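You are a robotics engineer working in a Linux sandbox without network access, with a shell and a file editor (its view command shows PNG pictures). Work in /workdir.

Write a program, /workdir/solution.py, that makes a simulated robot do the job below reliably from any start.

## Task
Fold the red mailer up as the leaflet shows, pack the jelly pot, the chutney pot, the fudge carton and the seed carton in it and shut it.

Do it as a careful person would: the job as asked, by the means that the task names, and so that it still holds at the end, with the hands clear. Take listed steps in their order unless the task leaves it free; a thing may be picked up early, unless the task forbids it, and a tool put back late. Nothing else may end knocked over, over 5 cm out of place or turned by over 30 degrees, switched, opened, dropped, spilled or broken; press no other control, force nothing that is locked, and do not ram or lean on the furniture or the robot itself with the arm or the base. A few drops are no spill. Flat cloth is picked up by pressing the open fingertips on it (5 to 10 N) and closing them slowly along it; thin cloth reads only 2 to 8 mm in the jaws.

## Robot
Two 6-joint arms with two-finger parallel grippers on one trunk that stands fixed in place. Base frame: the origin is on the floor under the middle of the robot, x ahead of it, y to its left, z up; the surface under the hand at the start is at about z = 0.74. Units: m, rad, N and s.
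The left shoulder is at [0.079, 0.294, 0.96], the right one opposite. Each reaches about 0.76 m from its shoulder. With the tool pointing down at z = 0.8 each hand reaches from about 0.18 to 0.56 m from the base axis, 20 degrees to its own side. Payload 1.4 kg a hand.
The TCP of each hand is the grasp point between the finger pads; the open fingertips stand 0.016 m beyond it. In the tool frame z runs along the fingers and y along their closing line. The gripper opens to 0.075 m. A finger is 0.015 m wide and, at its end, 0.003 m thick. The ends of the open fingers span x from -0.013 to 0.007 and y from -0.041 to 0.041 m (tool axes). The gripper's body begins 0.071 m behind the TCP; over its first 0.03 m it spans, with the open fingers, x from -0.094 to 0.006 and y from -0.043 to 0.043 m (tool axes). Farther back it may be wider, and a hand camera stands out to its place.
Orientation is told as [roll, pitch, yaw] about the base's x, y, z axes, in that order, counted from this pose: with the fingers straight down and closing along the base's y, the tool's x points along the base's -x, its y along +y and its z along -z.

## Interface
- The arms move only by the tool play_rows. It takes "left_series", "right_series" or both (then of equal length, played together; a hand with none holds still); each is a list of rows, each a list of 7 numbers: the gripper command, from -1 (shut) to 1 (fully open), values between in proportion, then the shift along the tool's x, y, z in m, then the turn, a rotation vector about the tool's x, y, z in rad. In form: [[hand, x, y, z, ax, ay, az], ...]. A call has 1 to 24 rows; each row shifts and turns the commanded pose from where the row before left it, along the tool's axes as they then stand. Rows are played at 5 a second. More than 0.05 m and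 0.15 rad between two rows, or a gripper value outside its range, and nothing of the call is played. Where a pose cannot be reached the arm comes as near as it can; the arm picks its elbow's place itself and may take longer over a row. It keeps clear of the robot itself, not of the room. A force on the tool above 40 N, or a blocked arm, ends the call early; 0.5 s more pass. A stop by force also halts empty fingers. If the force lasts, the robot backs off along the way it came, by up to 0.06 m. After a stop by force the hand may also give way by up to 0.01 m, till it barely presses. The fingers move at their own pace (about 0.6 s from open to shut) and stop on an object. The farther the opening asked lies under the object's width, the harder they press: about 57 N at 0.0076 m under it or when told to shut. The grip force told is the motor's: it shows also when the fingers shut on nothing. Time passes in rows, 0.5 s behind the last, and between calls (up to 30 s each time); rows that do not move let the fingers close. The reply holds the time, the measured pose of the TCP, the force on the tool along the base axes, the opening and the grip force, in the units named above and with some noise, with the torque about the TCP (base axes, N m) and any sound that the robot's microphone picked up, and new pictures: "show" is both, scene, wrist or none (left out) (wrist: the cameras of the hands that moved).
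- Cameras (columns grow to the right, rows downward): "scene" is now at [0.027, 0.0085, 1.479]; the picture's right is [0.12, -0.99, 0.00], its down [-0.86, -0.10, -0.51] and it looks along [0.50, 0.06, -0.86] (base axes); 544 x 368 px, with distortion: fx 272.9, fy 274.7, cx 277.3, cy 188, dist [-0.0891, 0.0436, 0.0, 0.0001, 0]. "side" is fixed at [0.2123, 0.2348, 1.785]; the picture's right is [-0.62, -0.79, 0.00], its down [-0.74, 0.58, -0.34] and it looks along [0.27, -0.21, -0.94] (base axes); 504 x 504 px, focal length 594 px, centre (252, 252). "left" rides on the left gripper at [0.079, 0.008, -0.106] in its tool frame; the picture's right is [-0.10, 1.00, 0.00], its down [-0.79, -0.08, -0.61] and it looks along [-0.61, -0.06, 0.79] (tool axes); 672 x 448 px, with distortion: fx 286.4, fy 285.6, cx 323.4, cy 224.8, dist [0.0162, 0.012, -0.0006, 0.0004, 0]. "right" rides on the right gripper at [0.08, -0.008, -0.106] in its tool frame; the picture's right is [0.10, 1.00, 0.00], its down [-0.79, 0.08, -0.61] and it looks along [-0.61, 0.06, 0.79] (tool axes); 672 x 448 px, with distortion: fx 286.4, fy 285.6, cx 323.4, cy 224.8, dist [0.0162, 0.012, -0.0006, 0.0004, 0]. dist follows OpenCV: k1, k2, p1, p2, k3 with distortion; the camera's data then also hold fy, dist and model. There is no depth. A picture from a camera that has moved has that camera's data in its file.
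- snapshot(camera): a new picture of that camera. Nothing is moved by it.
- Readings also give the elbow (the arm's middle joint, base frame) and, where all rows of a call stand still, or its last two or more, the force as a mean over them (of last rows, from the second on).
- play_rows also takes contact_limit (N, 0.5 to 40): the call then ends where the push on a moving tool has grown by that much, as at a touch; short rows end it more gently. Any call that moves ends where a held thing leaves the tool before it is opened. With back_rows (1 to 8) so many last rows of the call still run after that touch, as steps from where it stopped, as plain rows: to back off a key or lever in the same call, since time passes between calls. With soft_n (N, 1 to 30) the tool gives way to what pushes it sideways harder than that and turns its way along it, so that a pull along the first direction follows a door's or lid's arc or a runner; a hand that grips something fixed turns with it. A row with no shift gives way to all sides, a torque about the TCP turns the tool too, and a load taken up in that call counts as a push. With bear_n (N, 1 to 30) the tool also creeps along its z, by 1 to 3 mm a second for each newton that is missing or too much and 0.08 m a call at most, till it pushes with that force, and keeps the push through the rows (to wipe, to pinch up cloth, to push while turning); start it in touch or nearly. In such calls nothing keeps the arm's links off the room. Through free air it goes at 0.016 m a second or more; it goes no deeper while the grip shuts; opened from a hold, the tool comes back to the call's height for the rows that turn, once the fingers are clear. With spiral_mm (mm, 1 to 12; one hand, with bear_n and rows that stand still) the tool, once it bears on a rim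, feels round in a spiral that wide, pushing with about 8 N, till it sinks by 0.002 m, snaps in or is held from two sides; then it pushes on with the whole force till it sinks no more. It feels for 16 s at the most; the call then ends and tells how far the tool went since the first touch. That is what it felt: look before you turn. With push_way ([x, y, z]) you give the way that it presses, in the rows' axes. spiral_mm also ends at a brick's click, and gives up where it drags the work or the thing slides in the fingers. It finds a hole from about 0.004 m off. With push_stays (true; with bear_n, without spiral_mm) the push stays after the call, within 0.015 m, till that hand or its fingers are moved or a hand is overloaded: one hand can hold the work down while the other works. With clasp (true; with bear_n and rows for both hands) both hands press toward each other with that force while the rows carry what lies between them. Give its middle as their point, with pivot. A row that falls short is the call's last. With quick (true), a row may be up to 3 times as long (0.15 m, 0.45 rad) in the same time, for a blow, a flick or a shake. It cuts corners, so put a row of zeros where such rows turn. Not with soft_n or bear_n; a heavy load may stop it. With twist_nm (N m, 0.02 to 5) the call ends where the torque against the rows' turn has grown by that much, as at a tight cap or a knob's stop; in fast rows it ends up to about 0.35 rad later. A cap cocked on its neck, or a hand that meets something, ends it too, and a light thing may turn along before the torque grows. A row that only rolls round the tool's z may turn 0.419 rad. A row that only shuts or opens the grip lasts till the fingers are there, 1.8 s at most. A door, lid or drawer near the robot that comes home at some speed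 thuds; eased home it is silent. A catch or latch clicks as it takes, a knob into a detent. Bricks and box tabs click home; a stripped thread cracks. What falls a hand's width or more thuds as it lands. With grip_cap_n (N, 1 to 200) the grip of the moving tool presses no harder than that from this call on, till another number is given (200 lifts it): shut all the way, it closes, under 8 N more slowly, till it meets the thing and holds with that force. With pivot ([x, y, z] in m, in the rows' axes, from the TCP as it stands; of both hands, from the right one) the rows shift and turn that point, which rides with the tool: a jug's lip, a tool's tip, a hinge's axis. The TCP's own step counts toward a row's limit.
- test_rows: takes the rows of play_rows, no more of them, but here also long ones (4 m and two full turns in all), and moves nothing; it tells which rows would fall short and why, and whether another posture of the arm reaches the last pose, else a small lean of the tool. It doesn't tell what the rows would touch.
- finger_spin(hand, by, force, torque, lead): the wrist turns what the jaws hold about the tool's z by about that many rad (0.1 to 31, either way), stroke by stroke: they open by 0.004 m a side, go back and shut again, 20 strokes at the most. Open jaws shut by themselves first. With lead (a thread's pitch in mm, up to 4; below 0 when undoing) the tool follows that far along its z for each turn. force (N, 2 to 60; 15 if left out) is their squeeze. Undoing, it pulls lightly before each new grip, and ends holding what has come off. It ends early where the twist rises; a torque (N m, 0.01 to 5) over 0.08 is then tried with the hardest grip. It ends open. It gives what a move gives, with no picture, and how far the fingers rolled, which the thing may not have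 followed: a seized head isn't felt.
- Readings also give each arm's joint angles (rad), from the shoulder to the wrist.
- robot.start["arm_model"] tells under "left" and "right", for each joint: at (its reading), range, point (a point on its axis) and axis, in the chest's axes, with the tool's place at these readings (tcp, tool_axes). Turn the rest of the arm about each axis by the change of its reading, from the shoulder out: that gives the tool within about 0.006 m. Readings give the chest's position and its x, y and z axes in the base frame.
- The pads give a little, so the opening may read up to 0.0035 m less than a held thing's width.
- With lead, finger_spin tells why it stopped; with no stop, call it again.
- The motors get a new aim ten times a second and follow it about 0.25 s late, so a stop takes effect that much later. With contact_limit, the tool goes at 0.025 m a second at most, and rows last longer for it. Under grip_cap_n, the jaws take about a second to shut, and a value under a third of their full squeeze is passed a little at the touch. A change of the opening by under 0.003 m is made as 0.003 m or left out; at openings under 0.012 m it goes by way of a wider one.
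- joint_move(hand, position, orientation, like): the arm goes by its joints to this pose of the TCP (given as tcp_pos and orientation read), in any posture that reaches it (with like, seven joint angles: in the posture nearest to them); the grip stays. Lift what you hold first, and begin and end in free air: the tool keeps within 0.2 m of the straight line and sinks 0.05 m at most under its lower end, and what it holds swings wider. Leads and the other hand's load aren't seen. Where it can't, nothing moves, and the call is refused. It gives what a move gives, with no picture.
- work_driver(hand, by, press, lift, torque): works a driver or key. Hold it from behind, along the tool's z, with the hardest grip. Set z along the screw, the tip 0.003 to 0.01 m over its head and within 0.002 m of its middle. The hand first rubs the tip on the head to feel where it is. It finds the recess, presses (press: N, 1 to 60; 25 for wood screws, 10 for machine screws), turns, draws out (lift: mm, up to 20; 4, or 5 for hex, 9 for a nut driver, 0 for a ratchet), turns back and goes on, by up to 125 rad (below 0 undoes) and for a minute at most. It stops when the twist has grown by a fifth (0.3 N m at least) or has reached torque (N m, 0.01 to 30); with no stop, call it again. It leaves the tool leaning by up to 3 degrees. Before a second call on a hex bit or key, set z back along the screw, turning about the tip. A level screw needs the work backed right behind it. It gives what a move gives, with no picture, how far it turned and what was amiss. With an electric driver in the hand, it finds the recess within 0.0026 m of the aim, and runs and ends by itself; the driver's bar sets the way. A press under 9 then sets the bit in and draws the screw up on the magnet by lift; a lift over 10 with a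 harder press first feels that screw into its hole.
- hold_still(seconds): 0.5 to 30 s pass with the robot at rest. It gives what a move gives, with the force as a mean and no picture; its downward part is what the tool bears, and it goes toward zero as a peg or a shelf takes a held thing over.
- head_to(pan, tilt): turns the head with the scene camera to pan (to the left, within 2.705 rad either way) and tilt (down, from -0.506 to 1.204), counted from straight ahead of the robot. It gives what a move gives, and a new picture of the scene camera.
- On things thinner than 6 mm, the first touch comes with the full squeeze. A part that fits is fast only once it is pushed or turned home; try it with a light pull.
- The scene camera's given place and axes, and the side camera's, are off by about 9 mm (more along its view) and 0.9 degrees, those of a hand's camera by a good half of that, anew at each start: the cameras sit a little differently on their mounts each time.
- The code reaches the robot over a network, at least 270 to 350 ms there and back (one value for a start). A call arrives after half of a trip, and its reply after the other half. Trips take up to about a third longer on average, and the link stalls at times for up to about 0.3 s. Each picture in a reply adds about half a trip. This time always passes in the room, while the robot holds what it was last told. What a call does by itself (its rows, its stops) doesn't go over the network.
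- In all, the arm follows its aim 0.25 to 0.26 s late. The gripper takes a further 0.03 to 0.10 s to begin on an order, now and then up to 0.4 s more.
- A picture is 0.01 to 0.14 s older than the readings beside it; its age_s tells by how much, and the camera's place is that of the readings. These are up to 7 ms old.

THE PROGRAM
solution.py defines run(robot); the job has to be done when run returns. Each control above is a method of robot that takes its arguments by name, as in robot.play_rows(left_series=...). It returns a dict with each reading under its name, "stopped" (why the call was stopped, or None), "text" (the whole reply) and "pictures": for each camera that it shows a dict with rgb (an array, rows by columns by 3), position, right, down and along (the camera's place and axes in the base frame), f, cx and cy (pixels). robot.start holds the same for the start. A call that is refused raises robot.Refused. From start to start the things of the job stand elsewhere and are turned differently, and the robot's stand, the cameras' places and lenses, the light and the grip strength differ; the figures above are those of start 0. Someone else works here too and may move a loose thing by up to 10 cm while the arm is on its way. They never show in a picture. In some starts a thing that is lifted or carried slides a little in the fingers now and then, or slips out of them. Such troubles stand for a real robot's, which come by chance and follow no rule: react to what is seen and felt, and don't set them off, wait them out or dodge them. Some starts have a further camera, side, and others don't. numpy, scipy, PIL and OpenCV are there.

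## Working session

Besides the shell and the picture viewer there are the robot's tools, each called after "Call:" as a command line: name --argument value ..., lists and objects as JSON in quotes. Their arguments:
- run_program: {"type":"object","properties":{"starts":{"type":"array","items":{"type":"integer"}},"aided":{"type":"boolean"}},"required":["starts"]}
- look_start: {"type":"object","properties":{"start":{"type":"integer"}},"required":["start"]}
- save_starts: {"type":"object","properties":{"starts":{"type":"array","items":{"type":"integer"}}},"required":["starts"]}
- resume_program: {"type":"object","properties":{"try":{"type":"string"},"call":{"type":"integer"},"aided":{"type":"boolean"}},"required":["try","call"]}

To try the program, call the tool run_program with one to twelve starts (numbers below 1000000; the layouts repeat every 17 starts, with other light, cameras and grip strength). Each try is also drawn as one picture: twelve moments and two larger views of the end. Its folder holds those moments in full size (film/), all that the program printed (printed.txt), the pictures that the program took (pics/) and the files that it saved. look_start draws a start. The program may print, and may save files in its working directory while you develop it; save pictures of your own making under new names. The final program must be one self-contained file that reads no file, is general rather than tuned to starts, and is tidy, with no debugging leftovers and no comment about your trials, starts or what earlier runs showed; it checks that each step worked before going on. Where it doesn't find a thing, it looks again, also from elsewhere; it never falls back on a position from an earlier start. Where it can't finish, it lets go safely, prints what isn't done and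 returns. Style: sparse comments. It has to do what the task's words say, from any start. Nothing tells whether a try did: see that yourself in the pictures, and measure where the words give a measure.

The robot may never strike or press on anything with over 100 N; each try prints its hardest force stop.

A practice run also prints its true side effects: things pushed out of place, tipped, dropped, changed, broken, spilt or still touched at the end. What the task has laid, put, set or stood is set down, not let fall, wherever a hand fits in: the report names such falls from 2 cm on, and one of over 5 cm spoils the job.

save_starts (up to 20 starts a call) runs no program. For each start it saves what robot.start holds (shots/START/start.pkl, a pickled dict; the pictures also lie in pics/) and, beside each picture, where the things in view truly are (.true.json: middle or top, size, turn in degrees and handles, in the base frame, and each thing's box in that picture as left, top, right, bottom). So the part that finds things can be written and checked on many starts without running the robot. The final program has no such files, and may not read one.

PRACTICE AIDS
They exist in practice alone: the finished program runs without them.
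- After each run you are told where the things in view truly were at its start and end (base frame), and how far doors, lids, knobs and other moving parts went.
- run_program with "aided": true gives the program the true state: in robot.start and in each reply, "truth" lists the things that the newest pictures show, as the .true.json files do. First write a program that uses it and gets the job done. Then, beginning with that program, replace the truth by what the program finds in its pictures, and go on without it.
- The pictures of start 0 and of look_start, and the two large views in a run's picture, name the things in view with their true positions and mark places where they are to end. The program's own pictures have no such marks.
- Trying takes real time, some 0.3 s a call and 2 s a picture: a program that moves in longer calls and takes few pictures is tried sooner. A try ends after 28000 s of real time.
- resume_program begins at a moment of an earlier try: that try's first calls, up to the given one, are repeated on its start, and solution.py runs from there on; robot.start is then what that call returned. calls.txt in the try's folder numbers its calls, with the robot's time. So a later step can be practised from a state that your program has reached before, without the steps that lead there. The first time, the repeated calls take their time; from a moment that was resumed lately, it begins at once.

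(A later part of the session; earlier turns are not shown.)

```bash
cd /workdir && ls && wc -l src/*.py && cat exp/y3.py && cat mk2.sh lg mark
```

```text
__pycache__
cal.py
cal2.py
dev.py
exp
geo.py
lg
mark
marks
mk.sh
mk2.sh
mont.py
pics
rect.py
runs
shots
solution.py
src
src_v1
src_v2a
src_v2b
src_v3a
start0
t1.py
t2.py
t3.py
tips.py
tmp
   129 src/debug.py
    88 src/drag.py
   184 src/fold.py
   153 src/goods.py
   178 src/job.py
   110 src/kin.py
   116 src/lid.py
   124 src/model.py
   151 src/motion.py
    32 src/pack.py
   125 src/plan.py
   122 src/scene.py
   300 src/track.py
   258 src/walls.py
    84 src/xlib.py
  2154 total


class T(Truthful, Closing): pass
UPTO = None
def run(robot):
    j = begin(T, robot); L, R = 'left', 'right'
    def cal(): j.calibrate(); j.robot.set_gauge(j.box)
    def seq(*fs): return lambda: [f(*a) for f, *a in fs]
    stages(j, [('cal', cal), ('room', j.make_room), ('drag', j.drag), ('ends', j.end_walls), ('turn', lambda: j.face_robot(front=86, back=77)),
               ('earsR', seq((j.ears, R))), ('earsL', seq((j.ears, L))),
               ('lean', lambda: j.until(lambda: j.box.ang['lid'] < -3, j.lean_lid, 'the lid does not lean back', dict(lid=-10))), ('sideL', seq((j.side_wall, L, j.hold_ear))), ('sideR', seq((j.side_wall, R, j.hold_side))),
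               ('pack', j.pack_all), ('flaps', j.fold_lid_flaps), ('shut', seq((j.shut_lid,), (j.aside,), (j.look,))), ('end', lambda: 0)], UPTO)
#!/bin/bash
cd /workdir/src; cat kin.py model.py track.py scene.py motion.py plan.py job.py goods.py drag.py fold.py walls.py pack.py lid.py debug.py ../"$1" > ../solution.py; cd ..; python3 -m py_compile solution.py
#!/bin/bash
# lg run from to : compact log
sed -n "/== $2/,/== ${3:-zzzz}/p" runs/$1/log.txt | cut -c1-210 | sed 's/  */ /g; s/\[ /[/g; s/\. / /g; s/\.\]/]/g; s/ y-\?0 t0//; s/M\[-\?[01] -\?[01] [012]\] |//'
#!/usr/bin/env python3
# mark RUN N STAGE : makes call N of that try a moment to resume at
import sys,pickle,os
def unp(f):
    out=[]
    with open(f,'rb') as f:
        while f.peek(1): out.append(pickle.load(f))
    return out
run,n,stage=sys.argv[1],int(sys.argv[2]),sys.argv[3]
S=unp(f'/workdir/runs/{run}/state.pkl')
d=dict([d for d in S if d['n']==n][-1]); e=[e for e in unp(f'/workdir/runs/{run}/log.pkl') if e['n']==n][-1]
nxt=[x for x in S if x['n']==n+1]
if nxt: d['job']=nxt[0]['job']
d.update(mark=stage,tcp=[e['r'][h+'_tcp_pos'] for h in ('left','right')]); d.setdefault('trail',dict(left=[],right=[])); d.setdefault('clicks',0); d['job'].setdefault('holds',{})
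os.makedirs('/workdir/marks',exist_ok=True); pickle.dump(d,open(f"/workdir/marks/{run}_{d['t']:.1f}.pkl",'wb')); print(run,n,e['call'],d['t'],d['job']['holds'])
```

```bash
cd /workdir/src && cat kin.py model.py track.py
```

```text
import re
from contextlib import suppress

import numpy as np
import cv2
from scipy.spatial.transform import Rotation as Rot

R0 = np.diag([-1., 1., -1.])
SIDE = {'left': 1., 'right': -1.}
Q_LO = np.array([-2.583, -1.536, 0.035, -1.536, 0.035, -2.059])
Q_HI = np.array([3.019, 2.059, 3.054, 1.536, 3.107, 2.059])
# What the calibration finds: each camera's shift and turn on its mount, then its arm's errors (see fk).
OFF = {camera: np.zeros(18) for camera in ('left', 'right', 'scene')}
AS_TOLD = np.zeros(18)


def vec(*a):
    return np.array(a, float)


TABLE = .74
U, V, UP = np.eye(3)


def unit(v):
    v = np.asarray(v, float)
    return v / np.linalg.norm(v)


def rotv(v):
    return cv2.Rodrigues(np.asarray(v, float))[0]


def logr(R):
    return Rot.from_matrix(R).as_rotvec()


def rx(deg):
    return rotv([np.radians(deg), 0, 0])


def ry(deg):
    return rotv([0, np.radians(deg), 0])


def rz(deg):
    return rotv([0, 0, np.radians(deg)])


def wrap(a, half=np.pi):
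    return (a + half) % (2 * half) - half


def arm_errors(hand, off):
    """The true joint angles less their readings, and the turn and shift of the whole arm."""
    off = OFF[hand] if off is None else off
    foot, R = vec(.06, .3 * SIDE[hand], .96), rotv(off[15:])
    return off[6:12], R, foot - R @ foot + off[12:15]


def fk(hand, q, links=False, off=None):
    """The TCP pose for joint angles (one set or many), and on request each joint's place and axis."""
    s, (zero, R, t), out = SIDE[hand], arm_errors(hand, off), []
    pts = [(.06, .3 * s, .96), (.08, .3 * s, .96), (.08, .3 * s, 1.224), (.325, .3 * s, 1.284),
           (.399, .3 * s, 1.284), (.399, .3 * s, 1.284)]
    axes = [(0, 0, -s), (0, 1, 0), (0, 1, 0), (0, 1, 0), (0, 0, s), (-s, 0, 0)]
    for p, (x, y, z), d in zip(np.array(pts), axes, (q + zero - [0, 0, np.pi / 2, 0, np.pi / 2, 0]).T):
        K, at = np.array([[0, -z, y], [z, 0, -x], [-y, x, 0]]), R @ p + t
        R = R @ (np.eye(3) + np.sin(d)[..., None, None] * K + (1 - np.cos(d))[..., None, None] * (K @ K))
        t = at - R @ p
        out.append((R @ p + t, R @ vec(x, y, z)))
    pose = R @ vec(.5653, .3 * s, 1.24) + t, R @ np.array([[0, 0, 1.], [0, 1, 0], [-1, 0, 0]])
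    return (*pose, out) if links else pose


def ik(hand, p, R, off=None):
    """Joint angles for a TCP pose and the least room left to a joint's end (rad, below 0: out of reach)."""
    s, (zero, A, t) = SIDE[hand], arm_errors(hand, off)
    p, R = A.T @ (p - t), A.T @ R
    w = p + R @ vec(-.044, 0, -.1663) - vec(.06, .3 * s, .96)
    az = np.arctan2(w[1], w[0])
    T = rotv([0, 0, -az]) @ R
    z = T[:, 2]
    side = np.arcsin(np.clip(z[1], -1, 1))
    pitch = np.arctan2(-z[2], z[0])
    X = rotv([0, 0, -side]) @ rotv([0, -pitch, 0]) @ T[:, 1]
    roll = np.arctan2(X[2], X[1])
    r, h = np.hypot(w[0], w[1]) - .02 - .074 * np.cos(pitch), w[2] + .074 * np.sin(pitch)
    a, b, d = .264, np.hypot(.245, .06), np.hypot(r, h)
    over = max(0., d - (a + b))
    d = min(d, a + b - 1e-9)
    q2 = np.arctan2(r, h) - np.arccos(np.clip((a * a + d * d - b * b) / (2 * a * d), -1, 1))
    q3 = np.pi - np.arccos(np.clip((a * a + b * b - d * d) / (2 * a * b), -1, 1)) + np.arctan2(.06, .245)
    q = vec(-s * az, q2, q3, pitch - q2 - q3 + np.pi / 2, np.pi / 2 + s * side, -s * roll) - zero
    room = min((q - Q_LO).min(), (Q_HI - q).min(), q[2] - .45 - 10 * over)
    return q, room


def jacobian(hand, q, point):
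    links = fk(hand, q, True)[2]
    return np.array([np.r_[np.cross(a, point - o), a] for o, a in links]).T


KP = vec(80, 80, 80, 10, 10, 10)


def loaded(hand, p, R, point, force):
    """The command under which the soft arm stands at p, R while its point pushes with that force."""
    q = ik(hand, p, R)[0]
    return fk(hand, q + jacobian(hand, q, point)[:3].T @ force / KP)


# The mailer. Its frame: u to the right, v toward the lid, w up from the table.
CARD = .003


def _mirror(half):
    return half + [(-u, v) for u, v in reversed(half)]


def _panels():
    notch = [(10.5 * np.sin(a), -116.5 + 10.5 * np.cos(a)) for a in np.radians([15, 45, 70, 90])]
    corner = [(62 + 25 * np.cos(a), 259.5 + 25 * np.sin(a)) for a in np.radians([0, 22, 45, 68, 90])]
    ear = [(100, 62.5), (149, 62.5), (154, 66), (154, 99.5), (128.5, 113.5), (100, 115.5)]
    out = {'base': (None, (0, 59), (-1, 0), _mirror([(103, -59), (103, 59)])),
           'front': ('base', (0, -59), (-1, 0), _mirror(notch + [(100, -116.5), (100, -59)])),
           'back': ('base', (0, 59), (1, 0), _mirror([(100, 59), (100, 117.2)])),
           'lid': ('back', (0, 117.2), (1, 0), _mirror([(92, 117.2), (92, 232)])),
           'tuck': ('lid', (0, 232), (1, 0), _mirror([(87, 232)] + corner))}
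    for s, n in ((1, 'R'), (-1, 'L')):
        for name, parent, at, poly in (
                ('fear', 'front', 100, [(u, -v) for u, v in ear]),
                ('bear', 'back', 100, ear),
                ('outer', 'base', 103, [(103, -60.5), (161.2, -60.5), (161.2, 60.5), (103, 60.5)]),
                ('top', 'outer' + n, 161.2, [(161.2, -56.5), (168, -56.5), (168, 56.5), (161.2, 56.5)]),
                ('inner', 'top' + n, 168, [(168, -56), (222.5, -53.5), (222.5, 53.5), (168, 56)]),
                ('wing', 'lid', 92, [(92, 119.5), (102, 123), (112, 131), (122, 142), (133, 157), (140, 170),
                                     (140, 208), (92, 225)])):
            out[name + n] = (parent, (s * at, 0), (0, -s), [(s * u, v) for u, v in poly])
    table = {}
    for name, (parent, at, axis, poly) in out.items():
        poly = np.array(poly, float) / 1000
        if cv2.contourArea(poly.astype(np.float32), True) < 0:
            poly = poly[::-1]
        table[name] = (parent, vec(at[0] / 1000, at[1] / 1000, CARD / 2), vec(*axis, 0), poly)
    return table


PANELS = _panels()
NAMES = list(PANELS)
SLOTS = [np.array([(s * .093, t * .019), (s * .098, t * .019), (s * .098, t * .043), (s * .093, t * .043)])
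         for s in (1, -1) for t in (1, -1)]


def frames(ang):
    """Each panel's turn and shift from the flat blank, for hinge angles in degrees; the base can tip backward."""
    out = {}
    for name, (parent, at, axis, _) in PANELS.items():
        R, t = out.get(parent, (np.eye(3), np.zeros(3)))
        J = rotv(axis * np.radians(ang.get(name, 0.)))
        out[name] = (R @ J, t + R @ (at - J @ at))
    return out


def inside(poly, pts):
    a, b = poly, np.roll(poly, -1, 0)
    x, y = pts[:, :1], pts[:, 1:2]
    cross = ((a[:, 1] > y) != (b[:, 1] > y)) & (
        x < a[:, 0] + (y - a[:, 1]) * (b[:, 0] - a[:, 0]) / (b[:, 1] - a[:, 1] + 1e-12))
    return cross.sum(1) % 2 == 1


def _edges(step=.004):
    """Points on the panels' edges: panel, the panel whose hinge it is (0 at a cut), place, outward normal."""
    rows = []
    loops = [(k, PANELS[n][3], 1) for k, n in enumerate(NAMES)]
    loops += [(0, p if cv2.contourArea(p.astype(np.float32), True) > 0 else p[::-1], -1) for p in SLOTS]
    for k, poly, sign in loops:
        for a, b in zip(poly, np.roll(poly, -1, 0)):
            size = np.linalg.norm(b - a)
            n = max(1, int(size / step))
            out = sign * vec(b[1] - a[1], a[0] - b[0]) / size
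            for p in a + np.outer((np.arange(n) + .5) / n, b - a):
                across = [max(k, i) for i, name in enumerate(NAMES) if i != k and inside(PANELS[name][3], (p + .0007 * out)[None])[0]]
                if not (abs(p[0]) > .22 and .017 < abs(p[1]) < .045):
                    rows.append((k, max(across, default=0), *p, 0, *out, 0))
    rows = np.array(rows)
    return rows[:, 0].astype(int), rows[:, 1].astype(int), rows[:, 2:5], rows[:, 5:]


EDGE_PANEL, EDGE_HINGE, EDGE_AT, EDGE_OUT = _edges()


def carried_by(hinges):
    """Which panels turn with these hinges."""
    out = {}
    for name, (parent, *_) in PANELS.items():
        out[name] = name in hinges or out.get(parent, False)
    return np.array(list(out.values()))


def first_hit(F, eye, pts, own):
    """How far along the line from the eye to each point (1: at it) another panel than its own is met."""
    hit = np.full(len(pts), np.inf)
    for k, name in enumerate(NAMES):
        R, t = F[name]
        e, P = R.T @ (eye - t), (pts - t) @ R
        f = (np.clip(e[2], .0002, CARD - .0002) - e[2]) / (P[:, 2] - e[2] + 1e-12)
        at, poly = e[:2] + f[:, None] * (P[:, :2] - e[:2]), PANELS[name][3]
        near = np.flatnonzero((f > 0) & (f < hit) & (own != k) & (at > poly.min(0)).all(1) & (at < poly.max(0)).all(1))
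        if len(near):
            near = near[inside(poly, at[near])]
            hit[near] = f[near]
    return hit


class Mailer:
    def __init__(self, o, yaw, ang=None):
        self.o, self.yaw, self.ang = np.array(o, float), float(yaw), {**dict.fromkeys(NAMES, 0.), **(ang or {})}
        self.R = rz(self.yaw)

    def moved(self, x=0., y=0., yaw=0., **hinges):
        return Mailer(self.o + (x, y, 0), self.yaw + yaw, {k: a + hinges.get(k, 0.) for k, a in self.ang.items()})

    def world(self, pts):
        return self.o + np.asarray(pts, float) @ self.R.T

    def local(self, pts):
        return (np.asarray(pts, float) - self.o) @ self.R


def place(F, panel, flat):
    R, t = np.array([F[n][0] for n in NAMES]), np.array([F[n][1] for n in NAMES])
    return np.einsum('nij,nj->ni', R[panel], flat) + t[panel]


def hand_hulls(p, R, gap):
    """Convex pieces that cover a gripper with its camera."""
    out = []
    for s in (-1, 1):
        rings = [[(x, s * (gap / 2 + y), z) for x in xs for y in (0, thick)] for xs, thick, z in
                 (((.006, -.005), .003, .016), ((.006, -.028), .008, -.008), ((.006, -.075), .028, -.06))]
        out += [rings[0] + rings[1], rings[1] + rings[2]]
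    wide = max(.045, gap / 2 + .028)
    for xs, ys, zs in (((-.1, .008), (-wide, wide), (-.092, -.056)), ((-.075, -.013), (-.031, .031), (-.2, -.09)),
                       ((.07, .105), (-.022, .022), (-.135, -.1)), ((-.02, .08), (-.012, .012), (-.14, -.118))):
        out.append([(x, y, z) for x in xs for y in ys for z in zs])
    return [p + np.array(h) @ R.T for h in out]


def arm_hulls(hand, q):
    links = fk(hand, q, True)[2]
    ball = np.array([(x, y, z) for x in (-1, 0, 1) for y in (-1, 0, 1) for z in (-1, 0, 1) if x or y or z], float)
    ball /= np.linalg.norm(ball, axis=1, keepdims=True)
    return [np.r_[links[i][0] + ball * r, links[i + 1][0] + ball * r] for i, r in ((1, .06), (2, .065), (3, .058))]


def redness(c):
    return np.log((c[..., 0] + 6) / (c[..., 1] + 6))


class View:
    """A picture, with its camera's true place p and axes R."""

    def __init__(self, name, pic, arms):
        self.name, self.rgb = name, np.asarray(pic['rgb'])
        self.img = cv2.GaussianBlur(self.rgb.astype(np.float32), (0, 0), .6)
        self.h, self.w = self.rgb.shape[:2]
        self.f = vec(pic['f'], pic.get('fy', pic['f']))
        self.c = vec(pic['cx'], pic['cy']) - .5
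        self.k = np.array(pic.get('dist', np.zeros(5)), float)
        self.arms = {h: (arms.joints(h), arms.opening(h)) for h in SIDE}
        p, R = np.array(pic['position'], float), Rot.from_matrix(np.c_[pic['right'], pic['down'], pic['along']]).as_matrix()
        o, A = arms.reading(name) if name in SIDE else (0, np.eye(3))
        self.told = A.T @ (p - o), A.T @ R
        self.refresh()

    def mount(self, off):
        p, R = self.told
        return p + R @ off[:3], R @ rotv(off[3:6])

    def camera(self, off):
        p, R = self.mount(off)
        o, A = fk(self.name, self.arms[self.name][0], off=off) if self.name in SIDE else (0, np.eye(3))
        return o + A @ p, A @ R

    def refresh(self):
        """Places the camera, and marks as blind what the robot hides."""
        self.p, self.R = self.camera(OFF[self.name])
        mask = np.zeros((self.h, self.w), np.uint8)
        for hand, (q, gap) in self.arms.items():
            hulls = hand_hulls(*fk(hand, q), gap)
            for hull in hulls[:5] if hand == self.name else hulls + arm_hulls(hand, q):
                Q = (hull - self.p) @ self.R
                if (Q[:, 2] > .02).sum() > 2:
                    px = np.clip(self.pixels(Q[Q[:, 2] > .02]), -3000, 3000)
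                    cv2.fillConvexPoly(mask, cv2.convexHull(px.astype(np.int32)), 1)
        self.blind = cv2.dilate(mask, np.ones((9, 9), np.uint8))

    def pixels(self, Q):
        xy = Q[..., :2] / np.maximum(Q[..., 2:], 1e-3)
        r2 = np.minimum((xy ** 2).sum(-1, keepdims=True), 3.)
        k1, k2, p1, p2, k3 = self.k
        tang = 2 * xy * (xy @ vec(p2, p1))[..., None] + r2 * vec(p2, p1)
        return (xy * (1 + r2 * (k1 + r2 * (k2 + r2 * k3))) + tang) * self.f + self.c

    def project(self, P):
        return self.pixels((P - self.p) @ self.R)

    def on_level(self, px, z):
        K = np.array([[self.f[0], 0, self.c[0]], [0, self.f[1], self.c[1]], [0, 0, 1]])
        xy = cv2.undistortPoints(np.asarray(px, float).reshape(-1, 1, 2), K, self.k).reshape(-1, 2)
        d = np.c_[xy, np.ones(len(xy))] @ self.R.T
        return self.p + d * ((z - self.p[2]) / d[:, 2:])

    def sample(self, px, img=None):
        grid = px.astype(np.float32).reshape(len(px), -1, 2)
        img = self.img if img is None else img
        out = cv2.remap(img, grid, None, cv2.INTER_LINEAR, borderMode=cv2.BORDER_CONSTANT, borderValue=(1, 1, 1))
        return out.reshape(px.shape[:-1] + img.shape[2:])

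    def sees(self, px):
        return self.sample(px, self.blind) == 0


def visible_edges(view, m, panels):
    """The edge points that the view shows: panel, place on the blank, pixel, normal, pixels between points,
    and whether more card lies behind."""
    F, eye, bend = frames(m.ang), m.local(view.p), np.r_[0, [m.ang[n] for n in NAMES[1:]]][EDGE_HINGE]
    k = np.flatnonzero(panels[EDGE_PANEL] & ((EDGE_HINGE == 0) | (np.abs(bend) > 25)))
    panel, out = EDGE_PANEL[k], EDGE_OUT[k]
    up = np.array([(F[n][0].T @ (eye - F[n][1]))[2] > CARD / 2 for n in NAMES])[panel]
    flat = EDGE_AT[k] + CARD * np.outer(up, UP) + out * (.0024 * (.5 - up) * sd(bend[k]))[:, None]
    P, beyond, further = [place(F, panel, flat + d) for d in (0, .001 * out, .004 * np.cross(UP, out))]
    px = view.project(m.world(P))
    across, along = view.project(m.world(beyond)) - px, view.project(m.world(further)) - px
    size = np.linalg.norm(along, axis=1) + 1e-9
    n = along[:, ::-1] * (1, -1) / size[:, None]
    width = (n * across).sum(1)
    ok = np.flatnonzero(view.sees(px) & (np.abs(width) > .03 * size) & ((m.world(P) - view.p) @ view.R[:, 2] > .04))
    hit = first_hit(F, eye, beyond[ok], panel[ok])
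    ok, backed = ok[hit > .999], np.isfinite(hit[hit > .999])
    return panel[ok], flat[ok], px[ok], (n * np.sign(width)[:, None])[ok], size[ok], backed


def match_edges(view, m, reach, panels):
    """Looks across each visible edge for the end of the red or, with card behind it, for a step in the shade."""
    panel, flat, px, n, size, backed = visible_edges(view, m, panels)
    if not len(panel):
        return None
    s = np.arange(-reach - 4, reach + 4.1, .5)
    col = view.sample(px[:, None] + s[:, None] * n[:, None])
    red, shade = np.cumsum([np.clip((redness(col) - RED) / .25 + .5, 0, 1), np.log(col[..., 0] + 6)], 2)
    i = np.arange(8, len(s) - 8)
    within = (red[:, i - 1] - red[:, i - 7]) / 6
    step = np.abs(shade[:, i + 4] - shade[:, i] - shade[:, i - 1] + shade[:, i - 5]) / 4
    score = within - (red[:, i + 3] - red[:, i]) / 3
    score = np.maximum(score, backed[:, None] * within * .9 * np.tanh(step / .2))
    near = score * np.exp(-.25 * (s[i] / max(reach, 3)) ** 2)
    k, best = np.arange(len(panel)), near.argmax(1)
    j = i[best]
    a, b = col[k, j - 5], col[k, j + 4]
    mix = ((col[k[:, None], j[:, None] + np.arange(-5, 5)] - b[:, None]) * (a - b)[:, None]).sum(2)
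    mix = np.clip(mix / (((a - b) ** 2).sum(1)[:, None] + 1e-6), 0, 1)
    found = px + (s[j] - 2.75 + .5 * mix.sum(1))[:, None] * n
    good = (score[k, best] > .5) & view.sees(found + 3 * n)
    close = (score * np.exp(-.5 * (s[i] / np.clip(size / 2, 1.2, 5)[:, None]) ** 2)).max(1)
    support = (close - .4 - .6 * (1 - within.max(1))) @ np.minimum(size / 4, 1)
    return dict(panel=panel[good], flat=flat[good], px=found[good], n=n[good], tried=panel, support=support)


def support(m, views, panels):
    """How well the pictures bear out the edges of these panels."""
    matches = [match_edges(v, m, 3 if v.name == 'scene' else 8, panels) for v in views]
    return sum(e['support'] for e in matches if e)


ALL = carried_by(['base'])
RED = .6
SURE = .5
APEX = vec(.006, .0012, .016)
OFF_SD = np.r_[.007, .007, .009, np.radians([.6, .6, .6, .7, .5, .6, 2, 2, 2.3]), .007, .005, .003, np.radians([.8, .8, .1])]
JITTER_SD = np.r_[[.0008] * 3, np.radians([.16] * 3)]


def fingertips(views):
    """The pixels of a hand's two open fingertips: the tops of what stays grey in all its pictures."""
    view, out = views[0], []
    warm = np.mean([v.img[..., 0] - .6 * v.img[..., 2] for v in views], 0)
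    for guess in view.pixels((open_tips(view) - view.told[0]) @ view.told[1]):
        corner = guess.astype(int) - (55, 60)
        crop = warm[corner[1]:corner[1] + 130, corner[0]:corner[0] + 110]
        level = np.percentile(crop, (4, 70)).mean()
        fine = cv2.resize(crop, None, fx=4, fy=4, interpolation=cv2.INTER_CUBIC) < level
        parts = cv2.connectedComponents(fine.astype(np.uint8))[1]
        body = parts == np.bincount(parts[-8:][fine[-8:]], minlength=2).argmax()
        top = np.argmax(body.sum(1) >= 8)
        if top < 8 or not 8 < body[top + 24:top + 25].sum() < 80:
            return None
        out.append(corner + (vec(np.nonzero(body[top:top + 12])[1].mean() + .5, top) / 4 - .5))
    return np.array(out)


def open_tips(view):
    return np.array([APEX * (1, s, 1) + (0, s * view.arms[view.name][1] / 2, 0) for s in (-1, 1)])


def fit(m, views, free, reaches=(14, 8, 4, 3), tips=None, panels=ALL):
    """Fits the mailer's free values (name: how far each may be off) to its edges in the views.
    With tips, each hand's fingertip pixels, it also fits OFF."""
    cameras = [] if tips is None else sorted({v.name for v in views})
    n, k = len(free), len(free) + 18 * len(cameras)
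    sd = np.r_[list(free.values()), np.tile(OFF_SD, len(cameras)), np.tile(JITTER_SD, len(views))]
    x, eye = np.zeros(len(sd)), np.eye(len(sd))
    at = {name: np.arange(18) + n + 18 * i for i, name in enumerate(cameras)}
    for name in cameras:
        x[at[name]] = OFF[name]

    def mailer(x):
        return m.moved(**dict(zip(free, x)))

    def aim(i, x):
        v, y = views[i], x[k + 6 * i:k + 6 * i + 6]
        p, R = v.camera(x[at[v.name]] if cameras else OFF[v.name])
        return p + R @ (y[:3] - np.cross(y[3:], (0, 0, .14))), R @ rotv(y[3:])

    def miss(v, e, P, p, R):
        return ((v.pixels((P - p) @ R) - e['px']) * e['n']).sum(1)

    def tip_miss(v, x):
        p, R = v.mount(x[at[v.name]])
        return (v.pixels((open_tips(v) - p) @ R) - tips[v.name]).ravel()

    for reach in reaches:
        for i, v in enumerate(views):
            if cameras:
                OFF[v.name][:] = x[at[v.name]]
                v.refresh()
            v.p, v.R = aim(i, x)
            v.edges = match_edges(v, mailer(x), reach, panels)
        for scale in (reach / 2, reach / 4, max(reach / 8, .6)):
            H, g = np.diag(1 / sd ** 2), x / sd ** 2
            shapes = [(s, frames(s.ang)) for s in [mailer(x)] + [mailer(x + eye[j] * sd[j] * 1e-3) for j in range(n)]]
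            for i, v in enumerate(views):
                if v.edges and len(v.edges['px']):
                    e, own = v.edges, np.r_[at.get(v.name, []), k + 6 * i + np.arange(6)].astype(int)
                    P, *others = [s.world(place(F, e['panel'], e['flat'])) for s, F in shapes]
                    here = aim(i, x)
                    r = e['miss'] = miss(v, e, P, *here)
                    J = [miss(v, e, Q, *here) for Q in others] + [miss(v, e, P, *aim(i, x + eye[j] * sd[j] * 1e-3)) for j in own]
                    own = np.r_[np.arange(n), own]
                    J = (np.array(J) - r).T / (sd[own] * 1e-3)
                    w = 1 / (1 + (r / scale) ** 2) ** 2 / max(2 * scale, 2.5) ** 2
                    H[np.ix_(own, own)] += J.T @ (J * w[:, None])
                    g[own] += J.T @ (r * w)
            for name in tips or ():
                v, own = next(v for v in views if v.name == name), at[name]
                r = tip_miss(v, x)
                J = (np.array([tip_miss(v, x + eye[j] * sd[j] * 1e-3) for j in own]) - r).T / (sd[own] * 1e-3)
                H[np.ix_(own, own)] += J.T @ J / 1.2 ** 2
                g[own] += J.T @ r / 1.2 ** 2
            x = x - np.linalg.solve(H, g)
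    for name in cameras:
        OFF[name][:] = x[at[name]]
    out = mailer(x)
    out.spread = dict(zip(free, np.sqrt(np.diag(np.linalg.inv(H)))))
    out.hits, out.tried = np.zeros(len(NAMES)), np.zeros(len(NAMES))
    for i, v in enumerate(views):
        v.jitter = x[k + 6 * i:k + 6 * i + 6]  #D
        if v.edges and len(v.edges['px']):
            out.hits += np.bincount(v.edges['panel'][np.abs(v.edges['miss']) < 1.5], minlength=len(NAMES))
            out.tried += np.bincount(v.edges['tried'], minlength=len(NAMES))
    out.share = out.hits.sum() / max(out.tried.sum(), 100)
    return out


def top_view(view, xs, ys, z):
    """The picture laid on a level, rows along x and columns along y, and where it shows that level."""
    px = view.project(np.stack(np.broadcast_arrays(xs[:, None], ys, z), -1))
    return view.sample(px), view.sees(px)


def find_blank(view, cell=.005):
    xs, ys = np.arange(-.1, .95, cell), np.arange(-.65, .65, cell)
    colour, seen = top_view(view, xs, ys, TABLE + CARD)
    red = (np.where(redness(colour) > RED, 1, -1) * seen).astype(np.float32)
    best, half = (0, None), int(.32 / cell)
    for yaw in range(-180, 180, 4):
        shape = np.zeros((2 * half + 1,) * 2, np.uint8)
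        for *_, poly in PANELS.values():
            cv2.fillPoly(shape, [np.round((poly @ rz(yaw)[:2, :2].T)[:, ::-1] / cell + half).astype(np.int32)], 1)
        weights = 2. * shape - cv2.dilate(shape, np.ones((9, 9), np.uint8))
        _, score, _, (j, i) = cv2.minMaxLoc(cv2.matchTemplate(red, weights.astype(np.float32), cv2.TM_CCORR))
        if score / np.abs(weights).sum() > best[0]:
            best = score / np.abs(weights).sum(), Mailer((xs[i + half], ys[j + half], TABLE), yaw)
    return best[1] if best[0] > .45 else None


def adjust(m, views, before, expected, known):
    """Seeks the hinges that were worked on between where they stood and where they should stand, then fits all."""
    moved = carried_by(expected)
    if expected:
        m = max((m.moved(**{n: f * (before[n] - a) for n, a in expected.items()}) for f in np.arange(0, 1.01, .1)),
                key=lambda m: support(m, views, moved))
    for name in [name for name in expected if 'top' not in name]:
        panels, low, high = carried_by([name]), *sorted((before[name], expected[name]))
        turns = np.arange(low - 15, high + 20, 2 if panels.sum() > 3 else 4) - m.ang[name]
        m = max((m.moved(**{name: t}) for t in turns),
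                key=lambda m: support(m, views, panels) - .03 * abs(m.ang[name] - expected[name]))
    free = {name: 5 if name in expected or abs(a) > 3 else .7 for name, a in m.ang.items()
            if name in expected or name not in known}
    m = fit(m, views, dict(x=.01, y=.01, yaw=3, **free), (9, 5, 3))
    m.support = support(m, views, ALL)
    return m


def track(m, views, guesses, known):
    """The mailer as the views show it, from how it was and from guesses of what its hinges stand at now.
    It is sought all round if it isn't about where it was."""
    def placed(angles, shift=(0, 0), loose=1):
        moved = carried_by(angles)
        guess = Mailer(m.o, m.yaw, {**m.ang, **angles}).moved(*shift)
        return fit(guess, views[:1], dict(x=.01 * loose, y=.01 * loose, yaw=4 * loose), (12, 8, 4)[loose == 1:],
                   panels=ALL if moved.sum() > 8 else ~moved)

    found = [adjust(placed(angles), views, m.ang, angles, known) for angles in guesses]
    if max(f.share for f in found) < SURE:
        grid = np.arange(-.09, .1, .03)
        for angles in guesses:
            others = [placed(angles, (x, y), 3) for x in grid for y in grid]
            others.sort(key=lambda o: -support(o, views[:1], ALL))
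            others = [o for k, o in enumerate(others) if all(np.linalg.norm(o.o - p.o) > .006 for p in others[:k])]
            found += [adjust(o, views, m.ang, angles, known) for o in others[:3]]
    return max(found, key=lambda f: f.support - 150 * np.linalg.norm(f.o - m.o))
```

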